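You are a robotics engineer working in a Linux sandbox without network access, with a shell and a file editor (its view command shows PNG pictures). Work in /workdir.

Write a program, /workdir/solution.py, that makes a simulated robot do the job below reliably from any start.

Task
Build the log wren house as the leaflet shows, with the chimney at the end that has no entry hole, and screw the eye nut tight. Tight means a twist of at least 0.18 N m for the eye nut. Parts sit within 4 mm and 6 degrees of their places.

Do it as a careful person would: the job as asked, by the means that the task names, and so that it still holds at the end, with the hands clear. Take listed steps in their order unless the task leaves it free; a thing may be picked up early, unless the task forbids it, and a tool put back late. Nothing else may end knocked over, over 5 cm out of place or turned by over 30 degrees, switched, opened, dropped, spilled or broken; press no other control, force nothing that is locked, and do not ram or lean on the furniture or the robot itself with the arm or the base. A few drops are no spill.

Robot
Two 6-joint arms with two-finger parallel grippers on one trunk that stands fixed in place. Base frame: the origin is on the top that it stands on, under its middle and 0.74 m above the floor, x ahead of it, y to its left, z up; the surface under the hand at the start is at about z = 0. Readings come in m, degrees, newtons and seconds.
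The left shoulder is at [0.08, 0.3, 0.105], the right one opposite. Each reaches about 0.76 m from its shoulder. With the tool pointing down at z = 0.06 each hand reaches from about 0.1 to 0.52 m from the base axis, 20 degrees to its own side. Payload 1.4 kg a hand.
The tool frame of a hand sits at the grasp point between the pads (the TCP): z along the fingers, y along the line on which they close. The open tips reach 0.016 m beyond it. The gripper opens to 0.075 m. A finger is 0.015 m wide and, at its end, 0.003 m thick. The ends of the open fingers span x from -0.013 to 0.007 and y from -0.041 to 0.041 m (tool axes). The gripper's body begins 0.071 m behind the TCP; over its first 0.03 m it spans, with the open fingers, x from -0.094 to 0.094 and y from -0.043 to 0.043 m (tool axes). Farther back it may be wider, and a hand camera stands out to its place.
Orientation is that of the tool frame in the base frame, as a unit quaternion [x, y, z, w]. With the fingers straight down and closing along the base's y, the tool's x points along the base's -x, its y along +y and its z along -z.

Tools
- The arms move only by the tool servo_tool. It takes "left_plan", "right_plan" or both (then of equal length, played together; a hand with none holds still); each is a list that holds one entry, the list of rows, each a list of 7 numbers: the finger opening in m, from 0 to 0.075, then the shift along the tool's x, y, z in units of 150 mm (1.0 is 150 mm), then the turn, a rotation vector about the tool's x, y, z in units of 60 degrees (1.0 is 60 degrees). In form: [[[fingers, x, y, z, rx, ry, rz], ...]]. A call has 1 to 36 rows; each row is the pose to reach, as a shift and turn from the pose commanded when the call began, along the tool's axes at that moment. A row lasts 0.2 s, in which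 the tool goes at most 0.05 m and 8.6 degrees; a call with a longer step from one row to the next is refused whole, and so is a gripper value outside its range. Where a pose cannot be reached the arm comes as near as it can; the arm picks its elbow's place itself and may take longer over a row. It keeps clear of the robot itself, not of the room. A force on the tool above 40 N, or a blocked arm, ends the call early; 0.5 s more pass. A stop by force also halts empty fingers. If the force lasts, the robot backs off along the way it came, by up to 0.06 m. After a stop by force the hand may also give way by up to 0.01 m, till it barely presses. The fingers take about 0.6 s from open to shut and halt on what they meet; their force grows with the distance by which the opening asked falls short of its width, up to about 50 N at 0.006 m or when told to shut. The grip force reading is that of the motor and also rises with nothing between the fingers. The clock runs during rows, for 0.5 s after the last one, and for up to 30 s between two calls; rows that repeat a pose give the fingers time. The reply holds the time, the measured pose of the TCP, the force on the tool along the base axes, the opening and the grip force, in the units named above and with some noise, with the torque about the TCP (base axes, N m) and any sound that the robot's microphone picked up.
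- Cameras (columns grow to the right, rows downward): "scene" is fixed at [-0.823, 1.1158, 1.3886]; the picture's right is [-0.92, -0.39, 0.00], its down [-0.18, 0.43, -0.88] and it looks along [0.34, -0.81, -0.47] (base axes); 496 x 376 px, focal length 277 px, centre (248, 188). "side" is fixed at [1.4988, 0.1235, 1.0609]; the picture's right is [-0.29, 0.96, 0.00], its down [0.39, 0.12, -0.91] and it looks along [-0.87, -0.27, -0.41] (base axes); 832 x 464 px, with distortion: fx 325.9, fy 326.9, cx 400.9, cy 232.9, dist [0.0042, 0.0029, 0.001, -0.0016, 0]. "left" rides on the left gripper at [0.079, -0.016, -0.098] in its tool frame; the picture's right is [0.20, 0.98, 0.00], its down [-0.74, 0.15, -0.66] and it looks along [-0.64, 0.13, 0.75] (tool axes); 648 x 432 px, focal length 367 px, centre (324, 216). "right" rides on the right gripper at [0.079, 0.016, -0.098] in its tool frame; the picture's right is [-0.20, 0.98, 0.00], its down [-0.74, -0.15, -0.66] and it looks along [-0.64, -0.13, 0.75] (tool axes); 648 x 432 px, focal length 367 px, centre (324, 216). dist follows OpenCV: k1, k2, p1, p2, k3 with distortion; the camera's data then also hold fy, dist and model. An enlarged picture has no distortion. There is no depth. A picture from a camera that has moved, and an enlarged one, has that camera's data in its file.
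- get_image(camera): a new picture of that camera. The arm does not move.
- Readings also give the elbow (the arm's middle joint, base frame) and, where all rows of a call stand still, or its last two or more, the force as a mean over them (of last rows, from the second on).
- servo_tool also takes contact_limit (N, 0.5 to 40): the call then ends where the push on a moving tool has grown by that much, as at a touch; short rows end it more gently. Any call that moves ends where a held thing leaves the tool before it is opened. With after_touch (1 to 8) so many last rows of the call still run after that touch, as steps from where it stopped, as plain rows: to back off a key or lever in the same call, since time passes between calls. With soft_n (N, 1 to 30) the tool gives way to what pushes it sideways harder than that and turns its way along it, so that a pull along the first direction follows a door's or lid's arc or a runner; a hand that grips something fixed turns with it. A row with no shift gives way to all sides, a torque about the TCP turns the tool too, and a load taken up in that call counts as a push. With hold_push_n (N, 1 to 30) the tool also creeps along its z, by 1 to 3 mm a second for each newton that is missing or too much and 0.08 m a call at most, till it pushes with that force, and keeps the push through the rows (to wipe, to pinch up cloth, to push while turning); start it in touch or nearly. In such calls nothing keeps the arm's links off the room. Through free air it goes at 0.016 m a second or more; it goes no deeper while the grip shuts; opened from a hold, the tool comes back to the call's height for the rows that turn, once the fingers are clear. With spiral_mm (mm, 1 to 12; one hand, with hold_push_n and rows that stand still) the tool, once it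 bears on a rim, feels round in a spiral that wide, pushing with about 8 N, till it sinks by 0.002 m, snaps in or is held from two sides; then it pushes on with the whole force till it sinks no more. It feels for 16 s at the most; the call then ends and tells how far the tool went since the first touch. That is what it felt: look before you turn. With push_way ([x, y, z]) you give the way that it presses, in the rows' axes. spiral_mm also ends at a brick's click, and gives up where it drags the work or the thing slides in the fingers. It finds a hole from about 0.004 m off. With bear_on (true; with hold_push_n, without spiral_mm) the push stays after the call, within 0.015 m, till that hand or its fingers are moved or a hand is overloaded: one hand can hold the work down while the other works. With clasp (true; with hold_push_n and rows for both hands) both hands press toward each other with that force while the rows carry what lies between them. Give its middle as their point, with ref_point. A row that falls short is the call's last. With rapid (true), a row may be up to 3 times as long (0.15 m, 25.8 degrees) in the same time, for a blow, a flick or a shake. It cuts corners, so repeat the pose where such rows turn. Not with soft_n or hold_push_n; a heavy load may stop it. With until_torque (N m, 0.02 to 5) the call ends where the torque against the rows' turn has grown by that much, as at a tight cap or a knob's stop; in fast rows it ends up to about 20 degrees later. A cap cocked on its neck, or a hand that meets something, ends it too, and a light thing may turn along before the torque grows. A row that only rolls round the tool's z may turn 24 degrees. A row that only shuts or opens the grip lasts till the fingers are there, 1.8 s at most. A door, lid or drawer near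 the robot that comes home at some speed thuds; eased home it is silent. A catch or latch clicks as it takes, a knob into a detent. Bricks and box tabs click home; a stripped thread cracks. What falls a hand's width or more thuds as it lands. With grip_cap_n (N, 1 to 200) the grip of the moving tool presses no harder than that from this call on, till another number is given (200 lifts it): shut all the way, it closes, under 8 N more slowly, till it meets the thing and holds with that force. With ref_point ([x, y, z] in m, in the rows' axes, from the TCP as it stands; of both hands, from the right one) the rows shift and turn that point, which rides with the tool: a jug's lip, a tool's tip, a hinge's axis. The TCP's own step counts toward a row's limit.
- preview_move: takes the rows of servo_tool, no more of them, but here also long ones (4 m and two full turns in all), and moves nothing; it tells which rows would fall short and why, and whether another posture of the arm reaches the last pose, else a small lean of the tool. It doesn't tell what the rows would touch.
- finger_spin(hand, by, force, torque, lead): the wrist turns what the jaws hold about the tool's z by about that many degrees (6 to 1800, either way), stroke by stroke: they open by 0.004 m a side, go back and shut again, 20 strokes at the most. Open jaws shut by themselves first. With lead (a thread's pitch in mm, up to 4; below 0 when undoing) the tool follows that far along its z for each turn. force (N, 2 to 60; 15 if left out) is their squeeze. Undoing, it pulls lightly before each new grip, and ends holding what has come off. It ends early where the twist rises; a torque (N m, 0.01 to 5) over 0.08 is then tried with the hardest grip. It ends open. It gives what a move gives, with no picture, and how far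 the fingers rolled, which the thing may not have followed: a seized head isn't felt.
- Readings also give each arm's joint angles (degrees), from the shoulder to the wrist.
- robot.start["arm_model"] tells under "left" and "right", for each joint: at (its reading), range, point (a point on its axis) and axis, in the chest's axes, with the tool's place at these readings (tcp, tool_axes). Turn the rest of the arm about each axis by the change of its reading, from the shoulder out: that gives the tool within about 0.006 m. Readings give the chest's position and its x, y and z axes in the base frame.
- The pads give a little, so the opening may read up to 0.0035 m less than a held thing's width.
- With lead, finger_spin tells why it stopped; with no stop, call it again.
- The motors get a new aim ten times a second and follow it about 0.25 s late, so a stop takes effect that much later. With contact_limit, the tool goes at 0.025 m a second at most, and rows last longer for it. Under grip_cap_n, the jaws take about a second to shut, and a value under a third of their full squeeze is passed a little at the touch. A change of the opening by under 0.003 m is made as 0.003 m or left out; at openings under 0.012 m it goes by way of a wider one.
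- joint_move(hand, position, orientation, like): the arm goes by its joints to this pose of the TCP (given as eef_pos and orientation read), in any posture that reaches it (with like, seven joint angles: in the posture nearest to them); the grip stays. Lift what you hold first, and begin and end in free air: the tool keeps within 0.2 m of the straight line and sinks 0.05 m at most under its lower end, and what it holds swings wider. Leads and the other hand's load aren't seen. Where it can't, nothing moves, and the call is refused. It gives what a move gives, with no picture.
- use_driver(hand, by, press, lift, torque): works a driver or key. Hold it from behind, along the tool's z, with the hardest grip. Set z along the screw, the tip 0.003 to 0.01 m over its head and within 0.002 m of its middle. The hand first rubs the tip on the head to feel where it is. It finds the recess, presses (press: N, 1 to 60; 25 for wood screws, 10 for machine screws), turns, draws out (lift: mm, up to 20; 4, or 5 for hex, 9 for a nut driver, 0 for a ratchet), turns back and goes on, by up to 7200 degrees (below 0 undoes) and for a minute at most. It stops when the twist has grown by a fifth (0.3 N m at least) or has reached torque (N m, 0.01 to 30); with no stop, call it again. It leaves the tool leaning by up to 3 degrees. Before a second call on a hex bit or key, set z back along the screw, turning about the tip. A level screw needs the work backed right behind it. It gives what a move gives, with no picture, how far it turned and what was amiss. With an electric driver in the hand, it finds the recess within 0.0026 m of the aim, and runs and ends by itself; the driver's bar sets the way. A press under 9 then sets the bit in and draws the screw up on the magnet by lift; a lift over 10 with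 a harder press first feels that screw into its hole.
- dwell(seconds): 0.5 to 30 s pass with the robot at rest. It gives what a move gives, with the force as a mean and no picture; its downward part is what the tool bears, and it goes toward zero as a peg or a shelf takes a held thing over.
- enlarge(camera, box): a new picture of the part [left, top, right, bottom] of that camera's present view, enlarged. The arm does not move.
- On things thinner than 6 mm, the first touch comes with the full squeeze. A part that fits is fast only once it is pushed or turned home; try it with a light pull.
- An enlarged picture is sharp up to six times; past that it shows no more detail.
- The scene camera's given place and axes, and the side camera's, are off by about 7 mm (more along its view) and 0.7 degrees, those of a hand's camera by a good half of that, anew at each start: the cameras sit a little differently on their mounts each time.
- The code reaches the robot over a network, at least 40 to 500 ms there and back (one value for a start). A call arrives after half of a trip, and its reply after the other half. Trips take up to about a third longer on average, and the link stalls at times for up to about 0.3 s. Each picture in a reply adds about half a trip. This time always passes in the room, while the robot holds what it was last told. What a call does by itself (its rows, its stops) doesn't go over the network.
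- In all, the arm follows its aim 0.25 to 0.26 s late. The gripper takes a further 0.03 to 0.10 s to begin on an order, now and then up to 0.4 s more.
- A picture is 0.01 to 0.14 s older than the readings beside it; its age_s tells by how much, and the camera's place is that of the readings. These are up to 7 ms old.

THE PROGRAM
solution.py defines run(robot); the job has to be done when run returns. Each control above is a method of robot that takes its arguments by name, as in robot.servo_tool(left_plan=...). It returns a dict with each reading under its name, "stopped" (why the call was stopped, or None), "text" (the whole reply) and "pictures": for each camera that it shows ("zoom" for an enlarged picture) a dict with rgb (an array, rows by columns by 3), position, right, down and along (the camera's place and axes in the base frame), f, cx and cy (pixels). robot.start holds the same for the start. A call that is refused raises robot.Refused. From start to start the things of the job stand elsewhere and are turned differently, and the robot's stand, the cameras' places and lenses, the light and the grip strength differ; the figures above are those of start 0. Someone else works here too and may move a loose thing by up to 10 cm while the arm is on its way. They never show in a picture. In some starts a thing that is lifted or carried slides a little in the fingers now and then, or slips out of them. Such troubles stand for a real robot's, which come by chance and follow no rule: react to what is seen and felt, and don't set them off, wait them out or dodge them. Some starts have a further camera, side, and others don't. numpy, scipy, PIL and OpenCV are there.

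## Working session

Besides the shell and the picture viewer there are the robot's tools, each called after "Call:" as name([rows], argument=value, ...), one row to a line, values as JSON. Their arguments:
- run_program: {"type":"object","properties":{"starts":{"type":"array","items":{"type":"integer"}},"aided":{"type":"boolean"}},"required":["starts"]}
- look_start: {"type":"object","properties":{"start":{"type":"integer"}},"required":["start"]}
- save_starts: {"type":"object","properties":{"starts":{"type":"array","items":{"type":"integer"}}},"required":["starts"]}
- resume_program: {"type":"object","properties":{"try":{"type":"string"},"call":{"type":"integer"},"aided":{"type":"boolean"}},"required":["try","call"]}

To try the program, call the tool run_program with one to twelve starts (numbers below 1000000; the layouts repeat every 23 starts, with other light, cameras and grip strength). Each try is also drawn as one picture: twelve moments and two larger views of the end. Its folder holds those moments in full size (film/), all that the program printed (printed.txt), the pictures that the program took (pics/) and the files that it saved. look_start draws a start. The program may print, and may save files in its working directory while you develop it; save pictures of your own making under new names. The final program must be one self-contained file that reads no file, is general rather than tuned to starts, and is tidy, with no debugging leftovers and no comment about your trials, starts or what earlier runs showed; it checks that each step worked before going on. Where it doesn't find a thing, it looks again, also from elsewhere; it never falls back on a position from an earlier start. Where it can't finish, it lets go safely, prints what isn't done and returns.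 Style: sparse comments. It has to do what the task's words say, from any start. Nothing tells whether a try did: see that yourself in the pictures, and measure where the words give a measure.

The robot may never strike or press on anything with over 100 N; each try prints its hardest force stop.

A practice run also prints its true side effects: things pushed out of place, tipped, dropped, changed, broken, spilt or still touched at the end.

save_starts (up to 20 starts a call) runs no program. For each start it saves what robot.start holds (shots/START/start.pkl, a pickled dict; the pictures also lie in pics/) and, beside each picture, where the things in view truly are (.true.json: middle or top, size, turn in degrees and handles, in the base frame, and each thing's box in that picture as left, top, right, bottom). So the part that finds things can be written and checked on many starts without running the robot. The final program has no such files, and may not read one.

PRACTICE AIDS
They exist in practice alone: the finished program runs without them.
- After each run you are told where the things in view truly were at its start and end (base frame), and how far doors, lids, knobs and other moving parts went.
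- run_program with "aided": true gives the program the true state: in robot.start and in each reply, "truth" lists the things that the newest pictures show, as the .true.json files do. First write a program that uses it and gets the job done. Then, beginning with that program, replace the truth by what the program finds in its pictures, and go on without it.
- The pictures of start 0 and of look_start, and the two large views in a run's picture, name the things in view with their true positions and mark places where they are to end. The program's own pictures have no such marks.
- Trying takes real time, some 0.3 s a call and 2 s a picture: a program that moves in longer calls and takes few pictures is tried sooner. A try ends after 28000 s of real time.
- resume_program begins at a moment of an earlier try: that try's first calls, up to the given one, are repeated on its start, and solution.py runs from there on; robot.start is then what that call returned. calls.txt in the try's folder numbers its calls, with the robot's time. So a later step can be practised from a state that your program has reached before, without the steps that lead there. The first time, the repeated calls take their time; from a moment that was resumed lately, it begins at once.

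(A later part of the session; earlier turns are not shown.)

```bash
cd /workdir; cat src/f_look.py src/f_survey.py
```

```text
# ---------------------------------------------------------------- looking

GOOD = 0.72


class Eyes(Rig):
    def stances(self, slack=0.1):
        stances = {side: Stance(arm.model, arm.q, arm.opening, slack) for side, arm in self.arms.items()}
        for side, arm in self.arms.items():
            stances[side].slack.x = arm.slack
        return stances

    def shoot(self, arm, stances, points=None):
        """A picture by a hand's camera, enlarged round the points if any are given."""
        if points is not None:
            whole = View(None, arm.side, stances)
            uv = np.clip(whole.project(whole.camera()[0], points)[0], 0, whole.size)
            half = np.clip((np.ptp(uv, axis=0) / whole.size).max() * 0.58 + 0.02, 0.1, 0.5) * whole.size
            middle = np.clip((uv.max(0) + uv.min(0)) / 2, half, whole.size - half)
            if half[0] < 0.42 * whole.size[0]:
                corners = np.r_[middle - half, middle + half].round().astype(int).tolist()
                return View(self.call("enlarge", camera=arm.name, box=corners)["pictures"]["zoom"], arm.side, stances)
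        return View(self.call("get_image", camera=arm.name)["pictures"][arm.name], arm.side, stances)

    def visible(self, arm, q, points, skip):
        stances = self.stances()
        stances[arm.side] = Stance(arm.model, q, OPEN)
        view = View(None, arm.side, stances)
        seen = view.within(view.project(view.camera()[0], points)[0], 8)
        return (seen & ~Blockers(view, [b for b in self.bodies if b not in skip]).hide(points)).mean()

    def face(self, arm, points, reach, rise, skip=(), keep=False, unlike=()):
        """Brings an empty hand's camera to where it sees the points, from the given distances and elevations."""
        middle, count = points.mean(0), 4000
        az, roll = self.random.uniform(0, 2 * math.pi, (2, count))
        el, d = self.random.uniform(*rise, count) * DEG, self.random.uniform(*reach, count)
        R = about(2, az) @ about(1, math.pi / 2 + el) @ about(2, roll)
        Q = arm.model.joints(frame(R @ about(0, -11 * DEG), middle - d[:, None] * R[..., 2]) @ inv(arm.model.eye()))
        cost = 0.05 * norm((Q - arm.q) * (2, 2, 2, 1, 1, 0.5)) + 0.2 * d / reach[1]
        for view in unlike:
            cost += 0.8 * np.exp(-(norm(unit(middle - view.camera()[0][:3, 3]) - R[..., 2]) / 0.45) ** 2)
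        order = np.flatnonzero(leeway(arm.side, Q) > 4 * DEG)
        order = order[np.argsort(cost[order])[:200]]
        order = order[self.room(arm, Q[order], OPEN) > 1.5 * ROOM][:30] if len(order) else order
        choices = [(self.visible(arm, Q[i], points, skip), cost[i], Q[i]) for i in order]
        if keep and norm(put(arm.pose(), arm.model.eye()[:3, 3]) - middle) < 1.15 * reach[1]:
            choices.append((self.visible(arm, arm.q, points, skip), 0.12, None))
        for share, _, q in sorted(choices, key=lambda c: c[1] - c[0])[:4]:
            try:
                if share > 0.25:
                    if q is not None:
                        self.travel(arm, q, OPEN)
                    return True
            except NoWay:
                pass
        return False

    def refit(self, views, body, free, jolts=(), twins=()):
        """Fits a part where it is believed to be, slid along its length, jolted and turned over.

        Gives the best score and a body in that pose."""
        shape, believed, others, tries = body.shape, body in self.bodies, [b for b in self.bodies if b is not body], []

        def attempt(pose, reaches=(2.5, 1.2)):
            guess = Body(body.kind, pose, body.holder, body.askew)
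            free(guess)
            tries.append((support(fit(views, [guess], [guess.var], others, reaches), guess), guess))
            return max(tries, key=lambda t: t[0] + 0.04 * (t is tries[0] and believed))

        score, best = attempt(body.pose)
        for pose in [body.pose, *jolts]:
            if score < GOOD:
                score, best = attempt(pose, (6, 3, 1.2))
            if shape.radius > 0.05 and score < 0.78:
                score, best = attempt(slipped(views, tries[-1][1], others, 0.55 * shape.radius))
            if score > GOOD or score < 0.3 and not believed:
                break
        for pose in [turned(best.pose, shape, twin) for twin in twins]:
            score, best = attempt(pose)
        note("log", "   settle", body.kind, np.array([t[0] for t in tries]))
        return score, best

    def measure(self, views, body, marks, reaches, learn=True):
        """Fits a body to the views and gives its score; with landmarks, the arms' own errors are fitted as well."""
        shown, stances = [body, *marks], views[0].stances
        arms = [self.arms[side] for side in {v.side for v in views}] if marks else []
        free = [b.var for b in shown] + [stances[arm.side].slack for arm in arms] + [arm.model.var for arm in arms if learn]
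        edges = fit(views, shown, free, [b for b in self.bodies if b not in shown], reaches)
        note("measure", self, views, [body], marks, {b: support(edges, b) for b in shown})
        for arm in arms if learn else ():
            arm.slack = stances[arm.side].slack.x
            arm.model.var.commit()
        return support(edges, body)
# ---------------------------------------------------------------- getting to know the table

OUTLOOKS = np.array([(-23, 11, 79, 75, -36, -101), (-20, -13, 98, 83, -28, -80), (-13, -30, 123, 64, -43, -102),
                     (-61, -29, 117, 53, 18, 112), (-5, 14, 75, 68, 26, 101), (26, 13, 86, 42, -49, -109),
                     (-7, -24, 102, 79, -6, -77), (22, -18, 103, 81, -22, -101)]) * DEG
KIT = ["leaflet"] + ["roof"] * 2 + ["plain"] * 2 + ["ridge"] + ["log"] * 12 + ["chimney", "nut"]


class Survey(Eyes):
    def __init__(self, robot):
        super().__init__(robot)
        self.built, self.missing, self.ready, self.shaken, self.doubt = [], [], False, False, 0

    def adjust(self, views, bodies, reaches):
        """Fits the bodies and both arms' errors to many views at once."""
        fingers = [Finger(side, sign) for side in self.arms for sign in (1, -1)]
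        free = [a.model.var for a in self.arms.values()] + [v.stances[v.side].slack for v in views]
        edges = fit(views, bodies + fingers, free + [b.var for b in bodies],
                    [b for b in self.bodies if b not in bodies], reaches)
        return {b: support(edges, b) for b in bodies}

    def sight_fingers(self, arm, views):
        """Finds how a camera sits on its hand, from several first guesses."""
        var, fingers, tries = arm.model.var, [Finger(arm.side, 1), Finger(arm.side, -1)], []
        for offset in [np.zeros(3), *box(7, 7, 10)]:
            var.x = var.mean + np.r_[np.zeros(18), offset * MM, np.zeros(3)]
            tries.append((agreement(fit(views, fingers, [var], reaches=(4, 2, 0.8))), var.x))
            if tries[-1][0] > 0.72:
                break
        var.x = max(tries, key=lambda t: t[0])[1]
        note("log", "fingers", np.array([t[0] for t in tries]), var.x[18:21] * 1e3)

    def sight_base(self, view, spread):
        """Finds the base in one view, and turns that view's joints until it shows where it is believed to be."""
        clues, base = Clues([view], self.table, [], "wood"), self.base
        score, seen, T = 0, None, base.pose
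        for attempt in range(24):
            if attempt % 3 == 1:
                poses = base.pose @ flat(*self.random.normal(size=(3, 600)) * [[spread], [spread], [0.04]])
                T = clues.climb(SHAPES["plate"], poses, np.array([1, 1, 0, 0.3, 0.3, 0.6]), (6, 5, 4, 3, 2), self.random, 12)[0]
            elif attempt:
                T = seen.pose @ nudge(self.random.normal(size=6) * np.r_[[6 * MM] * 3, [2 * DEG] * 3])
            guess = Body("base", T)
            guess.loosen(6, 2)
            found = agreement(fit([view], [guess], [guess.var], reaches=(10, 6, 3, 1.5)))
            if found > score or seen is None:
                score, seen = found, guess
            if score > 0.78:
                break
        note("log", "sight", attempt, score, (seen.pose[:3, 3] - base.pose[:3, 3]) * 1e3, rotvec(seen.pose) / DEG)
        if score < 0.6:
            return False
        wanted, slack = base.pose @ inv(seen.pose) @ view.camera()[0], view.stances[view.side].slack
        for _ in range(4):
            C, links = view.camera()
            step = wanted @ inv(C)
            slack.x = slack.x + np.linalg.solve(links[slack], np.r_[step[:3, 3], rotvec(step)])
        return True

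    def calibrate(self, views):
        """Learns both arms' errors from their own fingers and from the base."""
        for arm in self.arms.values():
            self.sight_fingers(arm, [v for v in views if v.side == arm.side][:3])
        self.table = Table(views)
        self.base = Body("base", flat(0.32, 0, 0))
        self.base.loosen([40, 40, 0.01], [0.01, 0.01, 1])
        used = []
        for view in views * 2:
            if view not in used and self.sight_base(view, 0.015 if used else 0.035):
                used.append(view)
                self.adjust(used, [self.base], (5, 2))
        return len({v.side for v in used}) == 2

    def seeing(self, views, body, most=6):
        """The views that show the body best."""
        points = put(body.pose, np.split(body.shape.probes, 2)[0])

        def worth(view):
            uv, local = view.project(view.camera()[0], points)
            seen = view.within(uv, 4) & ~Blockers(view, []).hide(points)
            return seen.mean() / norm(local).mean()
        return [view for w, view in sorted(((worth(v), v) for v in views), key=lambda p: -p[0])[:most] if w > 0.2]

    def settle(self, views, body, twins=True):
        """Fits a part that lies on the table or, if it is askew, on other things."""
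        shape, at = body.shape, shift(put(body.pose, body.shape.middle))
        steps = self.random.normal(size=(10 * (shape.radius < 0.05), 6)) * np.repeat((4 * MM, 16 * DEG), 3)
        jolts = [at @ nudge(step * (1 if body.askew else (1, 1, 0, 0, 0, 1))) @ inv(at) @ body.pose for step in steps]
        twins = TWINS.get(body.kind, []) + [EX * a * DEG for a in (45, -45) if body.askew and body.kind == "log"] if twins else []
        return self.refit(self.seeing(views, body), body, partial(Body.slide, shift_mm=5), jolts, twins)

    def on_table(self, clues, kind, usual=False):
        """The best fit of a part that lies on the table, with its score; in its usual way only, if so told."""
        rests = RESTS[kind][:1 if usual else None]
        tries, tried = [(0, None)], {rest: [] for rest in rests}
        for rest in rests * (3 if SHAPES[kind].radius > 0.05 else 5):
            T = clues.guess(kind, rest, self.random, tried[rest])
            if T is not None:
                tried[rest].append(T)
                tries.append(self.settle(clues.views, Body(kind, T), twins=not usual or kind != "log"))
            if tries[-1][0] > (0.62 if usual else GOOD):
                break
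        return max(tries, key=lambda t: t[0])

    def on_others(self, views, kind, spot):
        """The same for a part that lies on other things near a spot."""
        tries = [(0, None)]
        for T in Heap(views, self.table, self.standing(), kind, spot, self.random).guesses():
            score, body = self.settle(views, Body(kind, T, askew=True))
            note("log", "  heap", kind, score, body.pose[:3, 3] * 1e3, self.play_round(body) * 1e3)
            if -6 * MM < self.play_round(body) < 4 * MM:
                tries.append((score - 0.03, body))
        return max(tries, key=lambda t: t[0])

    def play_round(self, body):
        """The gap between a part and whatever is nearest to it; negative if they overlap."""
        gaps = [a.shape.distance(put(inv(a.pose) @ b.pose, np.r_[b.shape.points, b.shape.centres]), 0.01).min()
                for other in self.standing() if other is not body for a, b in ((body, other), (other, body))]
        return min(*gaps, 2 * put(body.pose, body.shape.corners)[:, 2].min())

    def find(self, body):
        if body.kind in ("log", "chimney") and body.pose[2, 2] < 0:
            body.set(turned(body.pose, body.shape, EX * math.pi))
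        note("log", "FOUND" if self.ready else "  guess", body.kind, body.askew, body.pose[:3, 3] * 1e3, rotvec(body.pose) / DEG)
        self.bodies.append(body)
        self.missing.remove(body.kind)

    def loose(self):
        return [b for b in self.standing() if b.kind in RESTS and b.kind != "leaflet" and b not in self.built]

    def marks(self):
        return [self.cleats, self.base, *self.built]

    def lose(self, body):
        """Counts a part as missing; if it was over the house, that may have been hit."""
        if body in self.bodies:
            note("log", "LOST", body.kind, body.pose[:3, 3] * 1e3)
            self.bodies.remove(body)
            self.missing.append(body.kind)
            self.lead = put(body.pose, body.shape.middle)
            self.shaken |= bool(self.built) and self.lead[2] > 0.03 and norm((self.lead - self.base.pose[:3, 3])[:2]) < 0.2

    def review(self, arm):
        """Takes a picture and refits the loose parts in it; those that have gone count as missing."""
        view = self.shoot(arm, self.stances(0.5))
        shown, slack = [b for b in self.loose() if self.seeing([view], b)], view.stances[arm.side].slack
        known = shown + self.marks()
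        rest = [b for b in self.bodies if b not in known]
        fit([view], known, [slack], rest, (9, 4))
        for body in shown:
            body.slide(3)
        edges = fit([view], known, [slack] + [b.var for b in shown], rest, (5, 2.5, 1.2))
        note("measure", self, [view], shown, [], {b: support(edges, b) for b in shown})
        arm.slack = slack.x
        for body in shown:
            if agreement(edges, body) < 0.3 and sum(e.count for e in edges if e.body is body) > 50:
                self.lose(body)
        return view, {b: support(edges, b) for b in shown}

    def glance(self, points, reach=(0.2, 0.3), rise=(50, 85), unlike=()):
        """A new view of the points by a free hand, if one can be had."""
        last = unlike[-1].side if unlike else 0
        for arm in sorted(self.arms.values(), key=lambda a: a.side * (0.1 * last - points[:, 1].mean())):
            if arm.held is None and any(self.face(arm, points, np.add(reach, more), rise, unlike=unlike) for more in (0, 0.1)):
                return [self.review(arm)[0]]
        return []

    def scan(self, views, enough):
        """Finds those missing parts that the views show well enough, lying in their usual way."""
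        clues = {}
        for kind in list(self.missing):
            if COLOUR[kind] not in clues:
                clues = {COLOUR[kind]: Clues(views, self.table, self.bodies, COLOUR[kind])}
            score, body = self.on_table(clues[COLOUR[kind]], kind, usual=True)
            if score > enough:
                self.find(body)
                clues[COLOUR[kind]].explain(body)

    def seek(self, views, kind, spot):
        """Looks in the last views for a part that lies in any way; a doubtful find is checked in new views."""
        score, body = self.on_table(Clues(views[-4:], self.table, self.bodies, COLOUR[kind]), kind)
        if score < GOOD and len(views) > 2 and kind != "leaflet":
            score, body = max((score, body), self.on_others(views[-4:], kind, spot), key=lambda t: t[0])
        note("log", "  seek", kind, score)
        if 0.5 < score < GOOD and len(views) > 2:
            for _ in range(2):
                near = 0.14 + min(body.shape.radius, 0.1) / 2
                views += self.glance(put(body.pose, body.shape.balls), (near, near + 0.08), (40, 85), views[-2:])
            score, body = self.settle(views[-3:], body)
            note("log", "  check", kind, score, body.pose[:3, 3] * 1e3)
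            score += 0.13 + 0.01 * self.doubt
        if score > GOOD:
            self.find(body)

    def search(self):
        """Looks over the table, outward from where a part was last seen, until no part is missing."""
        near = self.lead = (self.base.pose[:3, 3] if self.lead is None else self.lead) * (1, 1, 0)
        spots = np.array(list(itertools.product((0.1, 0.25, 0.42, 0.58), (-0.36, -0.2, 0, 0.2, 0.36), [0.0])))
        patch, views = np.insert(np.r_[circle(0.05, 6), circle(0.1, 12)], 2, 0.02, axis=1), []
        mixed = "plain" in self.missing and "entry" in self.missing
        for k, spot in enumerate([near] * 5 + list(spots[np.argsort(norm(spots - near))])):
            if not self.missing:
                break
            views += self.glance(spot + patch + EZ * self.height_at(spot), rise=(45, 85), unlike=views[-3:])
            note("search", self, views[-4:])
            for kind in list(self.missing) if k and views else ():
                self.seek(views, kind, spot)
        self.lead = None
        if self.missing:
            self.doubt += 2
        elif mixed:
            self.tell_gables(views)

    def height_at(self, spot):
        """How high the house stands near a spot."""
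        return max([0.0] + [b.pose[2, 3] for b in self.built if norm((b.pose[:3, 3] - spot)[:2]) < 0.1])

    def holed(self, views, gable):
        """How many more views show an entry hole in a gable than a plain face."""
        rings, votes = np.concatenate([circle(r)[:-1] for r in (5, 10, 18, 20)]) + (0, DIM["entry_z"]), 0
        for view in views:
            sight = put(inv(gable.pose), view.camera()[0][:3, 3])
            points = put(gable.pose, prism(rings, 1, np.sign(sight[1]) * (DIM["gable_t"] + 0.5)) * MM)
            uv = view.project(view.camera()[0], points)[0]
            if abs(unit(sight)[1]) > 0.3 and view.within(uv).all() and not Blockers(view, self.bodies).hide(points).any():
                bright = np.log(view.sample(uv[None])[0, :, 0] + 8.0).reshape(2, -1)
                inner, outer = np.abs(bright - np.median(bright[1])).mean(1)
                votes += 1 if inner > outer + 0.02 else -1
        return votes

    def tell_gables(self, views):
        gables = [b for b in self.bodies if b.kind in ("plain", "entry")]
        for gable in gables * 3:
            evidence = [self.holed(views, b) for b in gables]
            note("log", "holes", evidence)
            if abs(evidence[0] - evidence[1]) > 1:
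                break
            views = views + self.glance(put(gable.pose, box(20, 26, (20, 40)) * MM), rise=(25, 50), unlike=views[-2:])
        for k, kind in zip(np.argsort(evidence), ("plain", "entry")):
            gables[k].kind, gables[k].shape = kind, SHAPES[kind]

    def outlook(self):
        """Views of the whole table, from high enough to clear whatever stands on it."""
        views = []
        for arm in self.arms.values():
            for q in OUTLOOKS * (arm.side, 1, 1, 1, arm.side, arm.side):
                self.travel(arm, q, OPEN)
                views.append(self.shoot(arm, self.stances()))
        return views

    def chart(self, views):
        """Calibrates the arms and finds the parts in the views of the outlook."""
        if not self.calibrate([views[k + first] for k in (0, 2, 1, 3) for first in (0, len(OUTLOOKS))]):
            raise Setback("the base was not found")
        self.table.find_sides(views)
        self.cleats = Body("cleats", self.base.pose)
        self.cleats.slide(2)
        self.bodies, self.missing = [self.base, self.cleats], list(KIT)
        self.scan(views, 0.5)
        scores = self.adjust(views, list(self.bodies), (3, 1.2))
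        note("log", "adjusted", np.array(list(scores.values())))
        for body in self.loose():
            if scores[body] < 0.62:
                self.lose(body)
        self.scan(views, 0.62)
        for arm in self.arms.values():
            arm.model.var.commit()
        self.cleats.set(self.cleats.pose)
        self.base.loosen([0.6, 0.6, 0.01], [0.01, 0.01, 0.25])

    def survey(self):
        self.bodies, self.fixtures[1:], self.lead = [], [Body("unseen", np.eye(4))], None
        for arm in self.arms.values():
            arm.model = ArmModel(arm.side)
        views = self.outlook()
        note("views", self, views)
        self.chart(views)
        self.search()
        if self.missing:
            raise Setback("not found: " + ", ".join(self.missing))
        self.fixtures[1:] = [Body("easel", b.pose) for b in self.bodies if b.kind == "leaflet"]
        self.tell_gables(views)
        self.ready = True
```

```bash
cd /workdir; cat src/a_geo.py src/e_motion.py
```

```text
"""Builds the log wren house with two arms, guided by their hand cameras."""
import contextlib
import copy
import itertools
import math
from functools import partial

import cv2
import numpy as np
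from scipy.linalg import block_diag
from scipy.spatial import ConvexHull
from scipy.spatial.transform import Rotation

MM = 0.001
DEG = math.pi / 180
EX, EY, EZ = np.eye(3)
DOWN = np.diag([-1.0, 1.0, -1.0])


# ---------------------------------------------------------------- geometry

def rot(v):
    return cv2.Rodrigues(np.array(v, float))[0]


def rotvec(R):
    return Rotation.from_matrix(R[:3, :3]).as_rotvec()


def about(axis, angle):
    """Rotation about a coordinate axis, for one angle or a stack of them."""
    c, s = np.cos(angle), np.sin(angle)
    R, i, j = np.zeros(np.shape(angle) + (3, 3)), (axis + 1) % 3, (axis + 2) % 3
    R[..., axis, axis], R[..., i, i], R[..., j, j], R[..., j, i], R[..., i, j] = 1, c, c, s, -s
    return R


def frame(R=np.eye(3), t=(0, 0, 0)):
    T = np.zeros(np.broadcast_shapes(np.shape(R)[:-2], np.shape(t)[:-1]) + (4, 4))
    T[..., :3, :3], T[..., :3, 3], T[..., 3, 3] = R, t, 1
    return T


def shift(*t):
    return frame(t=t if len(t) == 3 else t[0])


def turn(v):
    return frame(rot(v))


def inv(T):
    return frame(T[:3, :3].T, -T[:3, :3].T @ T[:3, 3])


def put(T, points):
    """Points moved by a pose; a stack of poses gives a stack of results."""
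    t = T[..., :3, 3] if np.ndim(points) == 1 or T.ndim == 2 else T[..., None, :3, 3]
    return np.asarray(points) @ np.swapaxes(T[..., :3, :3], -1, -2) + t


def unit(v):
    v = np.asarray(v, float)
    return v / np.maximum(np.linalg.norm(v, axis=-1, keepdims=True), 1e-12)


def norm(v):
    return np.linalg.norm(v, axis=-1)


def cross(a, b):
    return np.stack([a[..., 1] * b[..., 2] - a[..., 2] * b[..., 1],
                     a[..., 2] * b[..., 0] - a[..., 0] * b[..., 2],
                     a[..., 0] * b[..., 1] - a[..., 1] * b[..., 0]], -1)


def wrap(a, period=2 * math.pi):
    return (a + period / 2) % period - period / 2


def yaw_of(T):
    return math.atan2(T[1, 0], T[0, 0])


def flat(x, y, yaw, z=0.0):
    return frame(about(2, yaw), np.stack(np.broadcast_arrays(x, y, z), -1))


def blend(A, B, t):
    R = rot(t * rotvec(B[:3, :3] @ A[:3, :3].T)) @ A[:3, :3]
    return frame(R, A[:3, 3] + t * (B[:3, 3] - A[:3, 3]))


def gap(A, B):
    return norm(A[:3, 3] - B[:3, 3]), norm(rotvec(A[:3, :3] @ B[:3, :3].T))


def twists(T):
    """Base-frame twists of small shifts along and turns about the axes of T."""
    R = T[:3, :3]
    return np.block([[R, cross(T[:3, 3], R.T).T], [np.zeros((3, 3)), R]])


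# ---------------------------------------------------------------- kinematics

UPPER, FORE, FORE_UP, WRIST = 0.264, 0.245, 0.060, 0.074
TCP_FROM_WRIST = np.array([0.044, 0.0, 0.1662])
TOOL_AHEAD = np.array([[0, 0, 1], [0, 1, 0], [-1, 0, 0]], float)


def joint_limits(side):
    base = (-173, 148) if side > 0 else (-148, 173)
    return np.array([base, (-88, 118), (2, 175), (-88, 88), (-88, 88), (-118, 118)]).T * DEG


def forward(side, q):
    """Tool pose, and a point and the axis of each joint."""
    q = np.moveaxis(q, -1, 0)
    R1 = about(2, q[0])
    R3 = R1 @ about(1, q[1] + q[2] - math.pi / 2)
    R4 = R3 @ about(1, q[3])
    R5 = R4 @ about(2, q[4])
    R = R5 @ about(0, q[5]) @ TOOL_AHEAD
    p1 = R1[..., 2] * 0.105 + (0.06, 0.3 * side, 0)
    p2 = p1 + R1[..., 0] * 0.02
    p3 = p2 + UPPER * (R1 @ about(1, q[1]))[..., 2]
    p4 = p3 + R3 @ (FORE, 0, FORE_UP)
    p5 = p4 + WRIST * R4[..., 0]
    axes = np.stack([R1[..., 2], R1[..., 1], R1[..., 1], R1[..., 1], R4[..., 2], R5[..., 0]], -2)
    return frame(R, p5 + R @ TCP_FROM_WRIST), np.stack([p1, p2, p3, p4, p5, p5], -2), axes


def inverse(side, T):
    """Joint angles for one tool pose or a stack of them; NaN where out of reach."""
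    R = T[..., :3, :3]
    w = T[..., :3, 3] - R @ TCP_FROM_WRIST - (0.06, 0.3 * side, 0.105)
    q1 = np.arctan2(w[..., 1], w[..., 0])
    c, s = np.cos(q1), np.sin(q1)
    out = R[..., 0, 2] * c + R[..., 1, 2] * s
    across = R[..., 1, :] * c[..., None] - R[..., 0, :] * s[..., None]
    pitch = wrap(np.arctan2(-R[..., 2, 2], out) - 1) + 1
    q5 = np.arcsin(np.clip(across[..., 2], -1, 1))
    q6 = np.arctan2(across[..., 0], across[..., 1])
    r = np.hypot(w[..., 0], w[..., 1]) - 0.02 - WRIST * np.cos(pitch)
    z = w[..., 2] + WRIST * np.sin(pitch)
    d, fore = np.hypot(r, z), math.hypot(FORE, FORE_UP)
    with np.errstate(invalid="ignore"):
        q2 = np.arctan2(r, z) - np.arccos((UPPER ** 2 + d * d - fore ** 2) / (2 * UPPER * d))
        q3 = np.arccos((d * d - UPPER ** 2 - fore ** 2) / (2 * UPPER * fore)) + math.atan2(FORE_UP, FORE)
    return np.stack([q1, q2, q3, pitch - q2 - q3 + math.pi / 2, q5, q6], -1)


def leeway(side, q):
    """Angle left to the nearest joint limit; the elbow is kept off its straight line."""
    low, high = joint_limits(side)
    low[2] = 24 * DEG
    return np.nan_to_num(np.minimum(q - low, high - q).min(-1), nan=-1.0)


# ---------------------------------------------------------------- moving

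OPEN = 0.075
ROOM = 18 * MM
LEVERS = np.array([0.3, 0.3, 0.3, 0.15, 0.15, 0.07])


class Setback(Exception):
    """A step went otherwise than planned."""


class NoWay(Setback):
    """No clear way was found; nothing has moved."""


class Arm:
    def __init__(self, side, reply):
        self.side, self.name, self.model = side, "left" if side > 0 else "right", ArmModel(side)
        self.held, self.grasp, self.slipped, self.width, self.barred = None, None, False, OPEN, []
        self.slack, self.way, self.droop = np.zeros((3, 6))
        self.dead = np.array([0, 0.11, 0.07, 0.36, 0.48, 0.44]) * DEG
        self.read(reply)
        self.aim = self.goal = self.at = self.q

    def read(self, reply):
        """Joins the rounded joint and tool readings into finer joint angles."""
        angles, position, quat, self.opening, self.squeeze, self.torque = (
            np.array(reply[f"{self.name}_{key}"])
            for key in ("joint angles", "eef_pos", "orientation", "grip_width", "grip_force", "ft_torque"))
        q = (np.delete(angles, 2) - (0, 0, 0, 0, 90, 0)) * DEG * (-self.side, 1, 1, 1, self.side, -self.side)
        T, points, axes = forward(self.side, q)
        A = np.r_[np.eye(6) / (0.03 * DEG), cross(axes, T[:3, 3] - points).T / (0.05 * MM), axes.T / (0.035 * DEG)]
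        b = np.r_[np.zeros(6), (position - T[:3, 3]) / (0.05 * MM),
                  rotvec(Rotation.from_quat(quat).as_matrix() @ T[:3, :3].T) / (0.035 * DEG)]
        self.q = q + np.linalg.lstsq(A, b, rcond=None)[0]

    def chain(self, q=None):
        q = self.q if q is None else q
        return self.model.chain(q, self.model.error(q) + self.slack)

    def pose(self, q=None):
        return self.chain(q)[0]

    def joints(self, T):
        return self.model.joints(T) - self.slack

    def balls(self, q, opening, load=None):
        """Centres and radii of the balls that cover the load, the hand and the arm."""
        T, points, axes = self.chain(q)
        hand = hand_balls(opening)
        if load is not None:
            hand = np.r_[np.insert(load, 3, 0, axis=1), hand]
        centres, radii = arm_balls(self.side, T, points, axes)
        return np.concatenate([put(T, hand[:, :3]), centres], -2), np.r_[hand[:, 3], radii + 3 * MM]

    def take(self, body, grasp, pose):
        self.held, self.grasp, self.slipped, body.holder, body.askew = body, grasp, False, self.side, False
        body.set(pose)

    def let_go(self):
        body, self.held, self.slipped = self.held, None, False
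        body.set(self.pose() @ body.pose)
        body.holder = None
        return body

    def load(self):
        return None if self.held is None else put(self.held.pose, self.held.shape.balls)

    def aims(self, goals):
        """Commands that lead the joints by their friction."""
        out = []
        for self.goal in goals:
            moved = np.abs(self.goal - self.at) > 0.1 * DEG
            self.way = np.where(moved, np.sign(self.goal - self.at), self.way)
            self.at = np.where(moved, self.goal, self.at)
            out.append(self.goal + self.dead * self.way + self.droop)
        return np.array(out)

    def learn(self, gain=0.3):
        """In free air, what is left of a move tells of the load, and of where the wrist has stuck."""
        wrist = np.arange(6) > 2
        miss = np.clip(self.goal - self.q, -0.6 * DEG, 0.6 * DEG)
        self.droop = 0.85 * self.droop + gain * miss * np.where(wrist, np.abs(self.way), 1)
        self.at, self.way = np.where(wrist, self.q, self.at), np.where(wrist, 0, self.way)


def apart(centres, radii, others, sizes):
    """Least gap between each set of balls and another set."""
    squares = (centres ** 2).sum(-1)[..., None] + (others ** 2).sum(-1) - 2 * centres @ others.T
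    return (np.sqrt(np.maximum(squares, 0)) - sizes).min(-1) - radii


def paced(side, path, step, swing=7 * DEG):
    """Rows along a fine joint path, starting and ending gently."""
    T = forward(side, path)[0]
    cosine = (np.einsum("nij,nij->n", T[1:, :3, :3], T[:-1, :3, :3]) - 1) / 2
    cost = np.maximum(norm(np.diff(T[:, :3, 3], axis=0)) / step, np.arccos(np.clip(cosine, -1, 1)) / swing)
    s = np.r_[0, np.cumsum(cost + 1e-9)]
    for n in itertools.count(1):
        speed = np.minimum(np.minimum(np.arange(n), np.arange(n)[::-1]) * 0.35 + 0.4, 1)
        if speed.sum() >= s[-1]:
            at = np.cumsum(speed) / speed.sum() * s[-1]
            return np.column_stack([np.interp(at, s, column) for column in path.T])


def between(a, b):
    return np.linspace(a, b, int(np.abs((b - a) * (3, 3, 3, 2, 1.5, 1)).max() / (4.5 * DEG)) + 3)


class Rig:
    """Both arms, and what is known to stand round them."""

    def __init__(self, robot):
        self.robot, self.bodies, self.fixtures = robot, [], [Body("stand", np.eye(4))]
        self.arms = {side: Arm(side, robot.start) for side in (1, -1)}
        self.random, self.lead, self.mover = np.random.default_rng(0), None, None

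    def call(self, name, **arguments):
        reply = getattr(self.robot, name)(**arguments)
        note("call", name, arguments, reply)
        if "left_eef_pos" in reply:
            for arm in self.arms.values():
                arm.read(reply)
                arm.slipped |= arm.held is not None and (arm.opening < 2.5 * MM or "left the tool" in reply["text"])
        return reply

    def halt_if(self, arm, trouble):
        slipped = any(hand.slipped for hand in self.arms.values())
        if trouble or slipped:
            arm.aim = arm.goal = arm.at = arm.q
            arm.way = np.zeros(6)
            raise Setback("a part slipped out" if slipped else trouble)

    def standing(self):
        return [b for b in self.bodies if b.holder is None]

    def room(self, arm, Q, opening, load=None, skip=(), alone=False):
        """Least clearance of an arm and its load at each of the joint readings Q."""
        centres, radii = arm.balls(Q, opening, load)
        low, high, wary = centres.min((0, 1)) - 0.1, centres.max((0, 1)) + 0.1, 0 if self.lead is None else 55 * MM

        def nearest(d, bodies, margin):
            for body in bodies:
                pose = body.pose
                middle = put(pose, body.shape.middle)
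                if body not in skip and norm(middle - np.clip(middle, low, high)) < body.shape.radius:
                    d = np.minimum(d, body.shape.distance(put(inv(pose), centres), radii + margin) - radii)
            return d

        d = nearest(centres[..., 2] - radii, [b for b in self.standing() if b.kind != "leaflet"], 2 * ROOM + wary)
        # While a part is astray, it may lie on the table or on any other.
        d = nearest(np.clip(d / 4, d - wary, d), self.fixtures, 2 * ROOM)
        column = np.array([(0.06, 0.3 * arm.side, z) for z in (0.04, 0.1)])
        d[:, :-3] = np.minimum(d[:, :-3], apart(centres[:, :-3], radii[:-3], column, 0.06))
        d = np.minimum(d.min(1), guard_gap(arm.side, *forward(arm.side, Q)[:2]))
        for q in arm.barred:
            d = np.minimum(d, norm((Q - q) * LEVERS) - 12 * MM)
        if not alone:
            other = self.arms[-arm.side]
            others, sizes = other.balls(other.q, other.opening, other.load())
            some = (np.arange(len(sizes)) % 3 == 0) | (sizes > 0.012)
            others, sizes = others[some], sizes[some] + 3 * MM
            near = (apart(centres[:, ::4].reshape(1, -1, 3), 0, others, sizes).reshape(len(d), -1).min(1) < 0.13)
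            if near.any():
                d[near] = np.minimum(d[near], apart(centres[near], radii, others, sizes).min(1))
        return d

    def play(self, arm, goals, width=None, hold=0, **options):
        """Runs rows of joint goals; an early stop is a setback."""
        aims = arm.aims([*goals, *[goals[-1]] * hold])
        arm.width, self.mover = arm.width if width is None else width, arm
        while len(aims):
            steps = inv(forward(arm.side, arm.aim)[0]) @ forward(arm.side, aims[:36])[0]
            turns = Rotation.from_matrix(steps[:, :3, :3]).as_rotvec()
            count = np.argmax(np.r_[norm(turns) > 168 * DEG, True])
            rows = np.c_[np.full(len(steps), arm.width), steps[:, :3, 3] / 0.15, turns / (60 * DEG)][:count]
            reply = self.call("servo_tool", **{arm.name + "_plan": [rows.tolist()]}, **options)
            short = "out of reach" in reply["text"] and np.abs(arm.q - aims[count - 1]).max() > 2 * DEG
            if short:
                arm.barred.append(aims[min(norm((aims[:count] - arm.q) * LEVERS).argmin() + 1, count - 1)])
            self.halt_if(arm, reply["stopped"] or short and "the arm fell short")
            arm.aim, aims = aims[count - 1], aims[count:]

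    def grip(self, arm, width, **options):
        self.play(arm, [arm.goal], width, **options)

    def sync(self, arm):
        """Makes the commanded pose known again; the hand must be in free air."""
        T, q = forward(arm.side, arm.aim)[0], arm.aim / DEG
        like = np.insert(q * (-arm.side, 1, 1, 1, arm.side, -arm.side) + (0, 0, 0, 0, 90, 0), 2, 0)
        with contextlib.suppress(self.robot.Refused):
            self.call("joint_move", hand=arm.name, position=T[:3, 3].tolist(), like=like.tolist(),
                      orientation=Rotation.from_matrix(T[:3, :3]).as_quat().tolist())
        self.halt_if(arm, None)

    def track(self, arm, poses, step, start=None):
        """Rows that carry the tool straight from pose to pose."""
        rows, here = [], arm.pose(arm.goal if start is None else start)
        for T in poses:
            path = arm.joints(np.array([blend(here, T, t) for t in np.linspace(0, 1, 9)]))
            if leeway(arm.side, path).min() < -8 * DEG:
                raise Setback("a straight move is out of reach")
            rows += list(paced(arm.side, path, step))
            here = T
        return rows

    def line(self, arm, *poses, step=20 * MM, **options):
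        self.play(arm, self.track(arm, poses, step), **options)

    def withdraw(self, arm, distance):
        """Backs a hand off, upward if it can."""
        back = -arm.pose()[:3, 2]
        for way in (EZ, unit(EZ + back), back):
            T = shift(distance * way) @ arm.pose()
            if leeway(arm.side, arm.joints(T)) > 0 and not arm.slipped:
                with contextlib.suppress(Setback):
                    return self.line(arm, T, step=10 * MM, hold=1)

    def escape(self, arm, q, opening):
        """Short steps from a tight spot toward the open."""
        way, load = [q], arm.load()
        room = self.room(arm, q[None], opening, load)[0]
        while room < 2 * ROOM and len(way) < 7:
            steps = self.random.normal(size=(80, 6)) * (1.5, 2, 3, 4, 4, 6) * DEG
            ends, middles = (self.room(arm, way[-1] + t * steps, opening, load) for t in (1, 0.5))
            ends[(middles < room - MM) | (leeway(arm.side, way[-1] + steps) < DEG)] = -1
            if ends.max() < room + MM:
                break
            room = ends.max()
            way.append(way[-1] + steps[ends.argmax()])
        return way

    def route(self, arm, goal, opening, wanted):
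        """Corners of a short clear way in joint space, or None."""
        start, load, weight = arm.goal, arm.load(), np.array([3, 3, 3, 1.5, 1.5, 0.7])
        ends = np.array([start, goal])
        tips, tight = arm.pose(ends)[:, :3, 3], self.room(arm, ends, opening, load)

        def clear(Q):
            away = norm(arm.pose(Q)[:, None, :3, 3] - tips)
            need = np.minimum((tight - 0.25 * np.abs(tight) - MM + 0.15 * away).min(1), wanted)
            return self.room(arm, Q, opening, load) >= need

        def passes(a, b):
            Q = between(a, b)
            return clear(Q[2::5]).all() and clear(Q).all()

        def straighten(way):
            far = next(k for k in range(len(way) - 1, 0, -1) if k == 1 or passes(way[0], way[k]))
            return [way[0], *(straighten(way[far:]) if far < len(way) - 1 else way[-1:])]

        if passes(start, goal):
            return [start, goal]
        low, high = joint_limits(arm.side)
        trees = [[[q], self.escape(arm, q, opening)] for q in ends]
        for spread in (3, 6, 10, 15, 22, 30, 40, 55):
            vias = start + self.random.random((90, 1)) * (goal - start)
            vias += self.random.normal(size=vias.shape) * spread * DEG * (0.7, 0.8, 1, 1.2, 1, 1)
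            vias = np.clip(vias, np.maximum(low, (-9, -9, 24 * DEG, -9, -9, -9)) + 3 * DEG, high - 3 * DEG)
            vias = vias[clear(vias)]
            for via in vias[np.argsort(norm((vias - start) * weight) + norm((vias - goal) * weight))[:10]]:
                joined = []
                for tree in trees:
                    nearest = tree[1:2] + sorted(tree[:1] + tree[2:], key=lambda way: norm((way[-1] - via) * weight))[:2]
                    way = next((way for way in nearest if passes(way[-1], via)), None)
                    if way is not None:
                        tree.append(way + [via])
                        joined.append(way)
                if len(joined) == 2:
                    return straighten(joined[0] + [via] + joined[1][::-1])
        return None

    def travel(self, arm, goal, width=None):
        """Goes through free air to these joint readings, and there opens the fingers if they have room."""
        corners = self.route(arm, goal, arm.opening, ROOM) or self.route(arm, goal, arm.opening, 0.5 * ROOM)
        if corners is None:
            raise NoWay("no clear way")
        self.sync(arm)
        arm.slack = np.zeros(6)
        self.play(arm, [q for a, b in zip(corners, corners[1:]) for q in paced(arm.side, between(a, b), 40 * MM)], hold=2)
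        arm.learn(0.1)
        if width not in (None, arm.width) and self.room(arm, arm.q[None], width)[0] > 5 * MM:
            self.grip(arm, width)
```

```bash
cd /workdir; cat src/c_vision.py
```

```text
# ---------------------------------------------------------------- poses as unknowns

class Var:
    """Unknown numbers with a Gaussian prior."""

    def __init__(self, sigma, mean=None):
        self.info = np.diag(np.array(sigma, float) ** -2)
        self.mean = np.zeros(len(sigma)) if mean is None else np.array(mean, float)
        self.x, self.covariance = self.mean.copy(), np.linalg.inv(self.info)

    def commit(self):
        self.mean, self.info = self.x.copy(), np.linalg.inv(self.covariance)


def nudge(x):
    return frame(rot(x[3:]), x[:3])


def turned(T, shape, angles):
    """The pose T of a shape, turned about its middle."""
    return T @ shift(shape.middle) @ turn(angles) @ shift(-shape.middle)


class ArmModel:
    """How the true hand and its camera differ from the readings: joint zeros, sag, foot and mount."""
    UNITS = np.r_[[DEG] * 12, [MM] * 3, [DEG] * 3, [MM] * 3, [DEG] * 3]
    USUAL = np.r_[0, 0.5, 0, 1, 0, 0, 0, 0.9, 0.7, 2.9, 3.7, 0, 7, 0, -1, 0, -1, 0, np.zeros(6)]
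    SPREAD = np.r_[0.8, 0.7, 0.5, 2, 1.7, 3.5, 0.01, 0.4, 0.4, 0.8, 0.8, 0.01, 12, 8, 2, 0.3, 0.5, 0.01,
                   4, 4, 4, 0.3, 0.3, 0.3]

    def __init__(self, side):
        self.side, self.foot = side, shift(0.06, 0.3 * side, 0)
        right, along = unit([0.2030 * side, 0.9792, 0]), unit([-0.6430, 0.1333 * side, 0.7542])
        self.camera = frame(np.c_[right, np.cross(along, right), along], (0.0786, -0.0163 * side, -0.098))
        self.var = Var(self.SPREAD * self.UNITS, self.USUAL * self.UNITS)
        # With the fingers down, the grasp point is read to within a few millimetres.
        for x, y in ((0.25, 0.1), (0.42, 0.1), (0.25, 0.4), (0.42, 0.4)):
            T = frame(DOWN, (x, y * side, 0.06))
            J = Stance(self, inverse(side, T), 0).state()[1][self.var]
            J = (J[:3] + np.cross(J[3:].T, T[:3, 3]).T) / (np.array([[4], [7], [2.5]]) * MM)
            self.var.info += J.T @ J

    def bend(self, q):
        """Each joint's lever under the hand's weight, and its error."""
        T, points, axes = forward(self.side, q)
        lever = -cross(axes, put(T, (-0.03, 0, -0.09))[..., None, :] - points)[..., 2]
        return lever, np.array([0, 0, 0, 0.1, 0.09, 0]) * DEG * np.tanh(lever / 0.013)

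    def stand(self):
        return self.foot @ nudge(self.var.x[12:18]) @ inv(self.foot)

    def error(self, q):
        lever, play = self.bend(q)
        return self.var.x[:6] + self.var.x[6:12] * lever + play

    def chain(self, q, error=None):
        B = self.stand()
        T, points, axes = forward(self.side, q + (self.error(q) if error is None else error))
        return B @ T, put(B, points), axes @ B[:3, :3].T

    def joints(self, T):
        """Readings at which the true tool stands at T."""
        q = inverse(self.side, inv(self.stand()) @ T)
        return q - self.error(q - self.var.x[:6])

    def eye(self):
        return self.camera @ nudge(self.var.x[18:])


class Stance:
    """One arm at rest at given readings."""

    def __init__(self, model, q, opening, slack=0.1):
        self.model, self.q, self.opening = model, q, opening
        self.slack = Var(np.array([1, 0.7, 0.7, 1, 1, 1]) * slack * DEG)
        self.lever, self.play = model.bend(q)

    def chain(self):
        x = self.model.var.x
        return self.model.chain(self.q, x[:6] + x[6:12] * self.lever + self.play + self.slack.x)

    def state(self):
        T, points, axes = self.chain()
        J = np.r_[cross(points, axes).T, axes.T]
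        return T, {self.model.var: np.c_[J, J * self.lever, twists(self.model.foot), np.zeros((6, 6))], self.slack: J}

    def camera(self):
        T, links = self.state()
        T = T @ self.model.eye()
        links[self.model.var][:, 18:] = twists(T)
        return T, links


class Body:
    """A part; its pose is given in the base frame, or in the tool frame of the arm that holds it."""

    def __init__(self, kind, pose, holder=None, askew=False):
        self.kind, self.shape, self.holder, self.askew, self.aim = kind, SHAPES[kind], holder, askew, None
        self.set(pose)

    def set(self, pose, shift_mm=0.01, turn_deg=0.01):
        self.origin = pose.copy()
        self.var = Var(np.r_[np.ones(3) * shift_mm * MM, np.ones(3) * turn_deg * DEG])

    def loosen(self, shift_mm, turn_deg):
        self.set(self.pose, shift_mm, turn_deg)

    def slide(self, shift_mm):
        """Lets it shift and turn on the table; one that is askew may also rise and tilt."""
        turn_deg = shift_mm * MM / self.shape.radius / DEG
        rise, tilt = (0.7 * shift_mm, turn_deg) if self.askew else (0.3, 2 if self.kind == "nut" else 0.3)
        self.loosen([shift_mm, shift_mm, rise], [tilt, tilt, turn_deg])
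        R = block_diag(self.origin[:3, :3], self.origin[:3, :3])
        self.var.info = R.T @ self.var.info @ R

    def pinch(self, shift_mm, turn_deg):
        """Lets it slide and turn between the pads of a hand."""
        self.loosen([shift_mm, 0.8, shift_mm], [0.6, turn_deg, 1.0])
        R = block_diag(self.origin[:3, :3], self.origin[:3, :3])
        self.var.info = R.T @ self.var.info @ R

    @property
    def pose(self):
        return self.origin @ nudge(self.var.x)

    def state(self, stances):
        T, links = (np.eye(4), {}) if self.holder is None else stances[self.holder].state()
        T = T @ self.pose
        return T, {**links, self.var: twists(T)}


class Finger(Body):
    def __init__(self, holder, sign):
        super().__init__("finger1" if sign > 0 else "finger2", np.eye(4), holder)
        self.sign = sign

    def state(self, stances):
        T, links = stances[self.holder].state()
        return T @ shift(0, self.sign * stances[self.holder].opening / 2, 0), links


# ---------------------------------------------------------------- fitting edges

class View:
    """A hand camera's picture, with the stances of both arms."""

    def __init__(self, picture, side, stances):
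        picture = picture or dict(rgb=None, f=366.9, cx=324, cy=216)
        self.rgb, self.side, self.stances = picture["rgb"], side, stances
        self.f, self.centre = picture["f"], np.array([picture["cx"], picture["cy"]]) - 0.5
        self.size = np.array((648, 432) if self.rgb is None else self.rgb.shape[1::-1])

    def camera(self):
        return self.stances[self.side].camera()

    def project(self, C, points):
        local = (points - C[:3, 3]) @ C[:3, :3]
        depth = np.where(local[..., 2:] > 0.01, local[..., 2:], np.nan)
        return np.nan_to_num(local[..., :2] / depth * self.f + self.centre, nan=-1e4), local

    def within(self, uv, margin=2):
        return ((uv > margin) & (uv < self.size - 1 - margin)).all(-1)

    def sample(self, uv):
        return cv2.remap(self.rgb, uv.astype(np.float32), None, cv2.INTER_LINEAR, borderMode=cv2.BORDER_REPLICATE)


def tones(rgb):
    """Colours in which a step of brightness and one of hue count about alike."""
    return np.log(rgb + 12) @ np.array([[0.3, 2.5, 0], [0.55, -2.5, 1.2], [0.15, 0, -1.2]], np.float32)


def pierces(planes, points, eye, grow):
    """Which of the sight lines from the points to the eye pass through a convex piece."""
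    a = points @ planes[:, :3].T + planes[:, 3] - grow
    b = planes[:, :3] @ eye + planes[:, 3] - grow
    t = a / np.where(np.abs(a - b) < 1e-12, 1e-12, a - b)
    enter = np.where(a > 0, np.where(b > 0, 2.0, t), 0.0).max(1)
    leave = np.where((a <= 0) & (b > 0), t, 1.0).min(1)
    return enter < leave


class Blockers:
    """What may hide an edge in a view: the bodies, both hands and the other arm."""

    def __init__(self, view, bodies):
        self.eye = view.camera()[0][:3, 3]
        solids = [(b.shape, b.state(view.stances)[0], -0.15 * MM) for b in bodies]
        balls = [(0.06, 0.3 * side, z, 0.05) for side in (1, -1) for z in (0.04, 0.11)]
        for side, stance in view.stances.items():
            T, points, axes = stance.chain()
            solids.append((SHAPES["palm"], T, 0.0))
            if not any(isinstance(b, Finger) for b in bodies):
                solids += [(f.shape, f.state(view.stances)[0], 1.2 * MM) for f in (Finger(side, 1), Finger(side, -1))]
            balls += list(np.column_stack(arm_balls(side, T, points, axes))[-4 if side == view.side else 0:])
        self.centres, self.radii = np.array(balls)[:, :3], np.array(balls)[:, 3]
        solids.append((SHAPES["stand"], np.eye(4), 0.0))
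        self.solids = [(shape, inv(T), grow) for shape, T, grow in solids]

    def hide(self, points):
        ray = points - self.eye
        to_ball = self.centres - self.eye
        t = np.clip(ray @ to_ball.T / (ray * ray).sum(1, keepdims=True), 0, 1)
        out = (norm(t[..., None] * ray[:, None] - to_ball) < self.radii + 3 * MM).any(1)
        for shape, Ti, grow in self.solids:
            p, e = put(Ti, points), put(Ti, self.eye)
            near = np.flatnonzero(pierces(shape.bounds, p, e, max(grow, 0)) & ~out)
            for planes in shape.planes:
                if len(near):
                    hit = pierces(planes, p[near], e, grow)
                    out[near[hit]] = True
                    near = near[~hit]
        return out


class Edges:
    """The visible edge points of one body in one view, and the picture's edges near them."""

    def __init__(self, view, body, blockers, reach, limit=400):
        self.view, self.body = view, body
        shape, T, C = body.shape, body.state(view.stances)[0], view.camera()[0]
        sight = unit(put(inv(T), C[:3, 3]) - shape.points)
        i = np.flatnonzero(shape.outlined(sight))
        world = put(T, shape.points[i])
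        uv, local = view.project(C, world)
        ok = view.within(uv, 4)
        if ok.any():
            ok[ok] = ~blockers.hide(world[ok])
        i, uv, local = i[ok], uv[ok], local[ok]
        d = shape.along[i] @ (C[:3, :3].T @ T[:3, :3]).T
        tangent = d[:, :2] - local[:, :2] * d[:, 2:] / local[:, 2:]
        pixels = norm(tangent) * shape.length[i] * view.f / local[:, 2]
        share = np.minimum(pixels / max(4.0, pixels.sum() / limit), 1) * (norm(tangent) > 0.15)
        ok = np.diff(np.floor(np.r_[0, np.cumsum(share)] + 1e-6)) > 0
        self.index, self.uv, self.tangent = i[ok], uv[ok], unit(tangent[ok])
        self.points, self.count = shape.points[self.index], int(ok.sum())
        self.normal = self.tangent[:, ::-1] * (1, -1)
        if self.count:
            self.scale = view.f / np.median(local[ok, 2])
            self.reach = int(np.clip(reach * self.scale, 3, 60))
            self.search()

    def search(self):
        steps = np.arange(-self.reach - 4, self.reach + 5)
        grid = self.uv[:, None] + steps[None, :, None] * self.normal[:, None]
        rgb = np.mean([self.view.sample(grid + k * self.tangent[:, None]) for k in (-2, -1, 0, 1, 2)], axis=0)
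        colour = tones(rgb)
        slope = (colour[:, 2:] - colour[:, :-2]) / 2
        size = norm(slope)
        sharp = norm(slope[:, 3:-3] - 0.35 * (slope[:, 6:] + slope[:, :-6]))
        left, mid, right = size[:, 2:-4], size[:, 3:-3], size[:, 4:-2]
        peak = (mid >= left) & (mid > right) & self.view.within(grid[:, 4:-4], 1)
        strength = np.where(peak, np.minimum(sharp, mid), 0)
        best = np.argsort(-strength, axis=1)[:, :5]
        place = steps[4:-4] + 0.5 * (left - right) / np.minimum(left - 2 * mid + right, -1e-9)
        self.found = np.take_along_axis(place, best, 1)
        strength = np.take_along_axis(strength, best, 1)
        self.weight = strength ** 2 / (strength ** 2 + 0.03 ** 2)
        self.weight *= np.sqrt(strength / np.maximum(strength[:, :1], 1e-6))

    def linear(self, T, C):
        """Each point's present offset along its normal (pixels) and its gradient by the body's twist."""
        world = put(T, self.points)
        uv, local = self.view.project(C, world)
        g = np.c_[self.normal, -(self.normal * local[:, :2]).sum(1) / local[:, 2]] * self.view.f / local[:, 2:]
        g = g @ C[:3, :3].T
        return ((uv - self.uv) * self.normal).sum(1), np.c_[g, cross(world, g)]

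    def match(self, offset, sigma):
        miss = self.found - offset[:, None]
        w = self.weight * np.exp(-0.5 * (miss / sigma) ** 2)
        total = w.sum(1)
        return (w * miss).sum(1) / np.maximum(total, 1e-9), total / (total + 0.15)

    def agreement(self, sigma=1.2):
        offset = self.linear(self.body.state(self.view.stances)[0], self.view.camera()[0])[0]
        return (self.weight * np.exp(-0.5 * ((self.found - offset[:, None]) / sigma) ** 2)).max(1)


def linearise(edges, columns, size):
    cameras, out = {}, []
    for e in edges:
        if e.view not in cameras:
            cameras[e.view] = e.view.camera()
        C, moves_camera = cameras[e.view]
        T, moves_body = e.body.state(e.view.stances)
        A = np.zeros((6, size))
        for links, sign in ((moves_body, 1), (moves_camera, -1)):
            for var, J in links.items():
                if var in columns:
                    A[:, columns[var]] += sign * J
        out.append((e, *e.linear(T, C), A))
    return out


def fit(views, bodies, free, others=(), reaches=(3.0, 1.2)):
    """Moves the free unknowns until the bodies' edges lie on those of the pictures."""
    ends = np.cumsum([len(v.x) for v in free])
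    columns = {v: slice(end - len(v.x), end) for v, end in zip(free, ends)}
    prior, mean = block_diag(*[v.info for v in free]), np.concatenate([v.mean for v in free])
    edges = []
    for reach in reaches:
        edges = []
        for view in views:
            blockers = Blockers(view, [*bodies, *others])
            edges += [e for e in (Edges(view, b, blockers, reach * MM) for b in bodies) if e.count > 3]
        for part in (0.5, 0.4, 0.3, 0.22, 0.15, 0.1, 0.07, 0.0):
            x = np.concatenate([v.x for v in free])
            H, g = prior.copy(), prior @ (mean - x)
            for e, offset, J, A in linearise(edges, columns, ends[-1]):
                sigma = max(0.8, 0.2 * MM * e.scale, part * e.reach)
                miss, w = e.match(offset, sigma)
                w = w / (2 * max(1.0, 0.5 * sigma)) ** 2
                used = np.flatnonzero(A.any(0))
                A = A[:, used]
                H[np.ix_(used, used)] += A.T @ ((J.T * w) @ J) @ A
                g[used] += A.T @ (J.T @ (w * miss))
            step = np.linalg.solve(H, g)
            for v in free:
                v.x = v.x + step[columns[v]]
    covariance = np.linalg.inv(H)
    for v in free:
        v.covariance = covariance[columns[v], columns[v]]
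    return edges



def agreement(edges, body=None):
    """The share of a body's outline, or of all, that the pictures bear out."""
    return np.concatenate([e.agreement() for e in edges if body in (e.body, None)] + [np.zeros(12)]).mean()


def support(edges, body):
    """Like the agreement, but the short edges of a long part count as much as the long ones."""
    own = [e for e in edges if e.body is body]
    if not own:
        return 0.0
    agreed = np.concatenate([e.agreement() for e in own])
    lengthwise = np.concatenate([np.abs(body.shape.along[e.index] @ body.shape.long) > 0.7 for e in own])
    return math.sqrt(np.prod([agreed[group].sum() / (group.sum() + 5) for group in (lengthwise, ~lengthwise)]))


def slipped(views, body, others, reach):
    """The other pose along the body's length at which its short edges show best."""
    steps, scores = np.linspace(-reach, reach, 81), 0.0
    for view in views:
        e, T = Edges(view, body, Blockers(view, [body, *others]), reach), body.state(view.stances)[0]
        if e.count:
            offset, J = e.linear(T, view.camera()[0])
            miss = e.found - (offset + steps[:, None] * (J[:, :3] @ T[:3, :3] @ body.shape.long))[..., None]
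            scores += (e.weight * np.exp(-0.5 * (miss / max(1.5, MM * e.scale)) ** 2)).max(2).sum(1)
    return body.pose @ shift(steps[np.argmax(scores * (np.abs(steps) > 4 * MM))] * body.shape.long)
```

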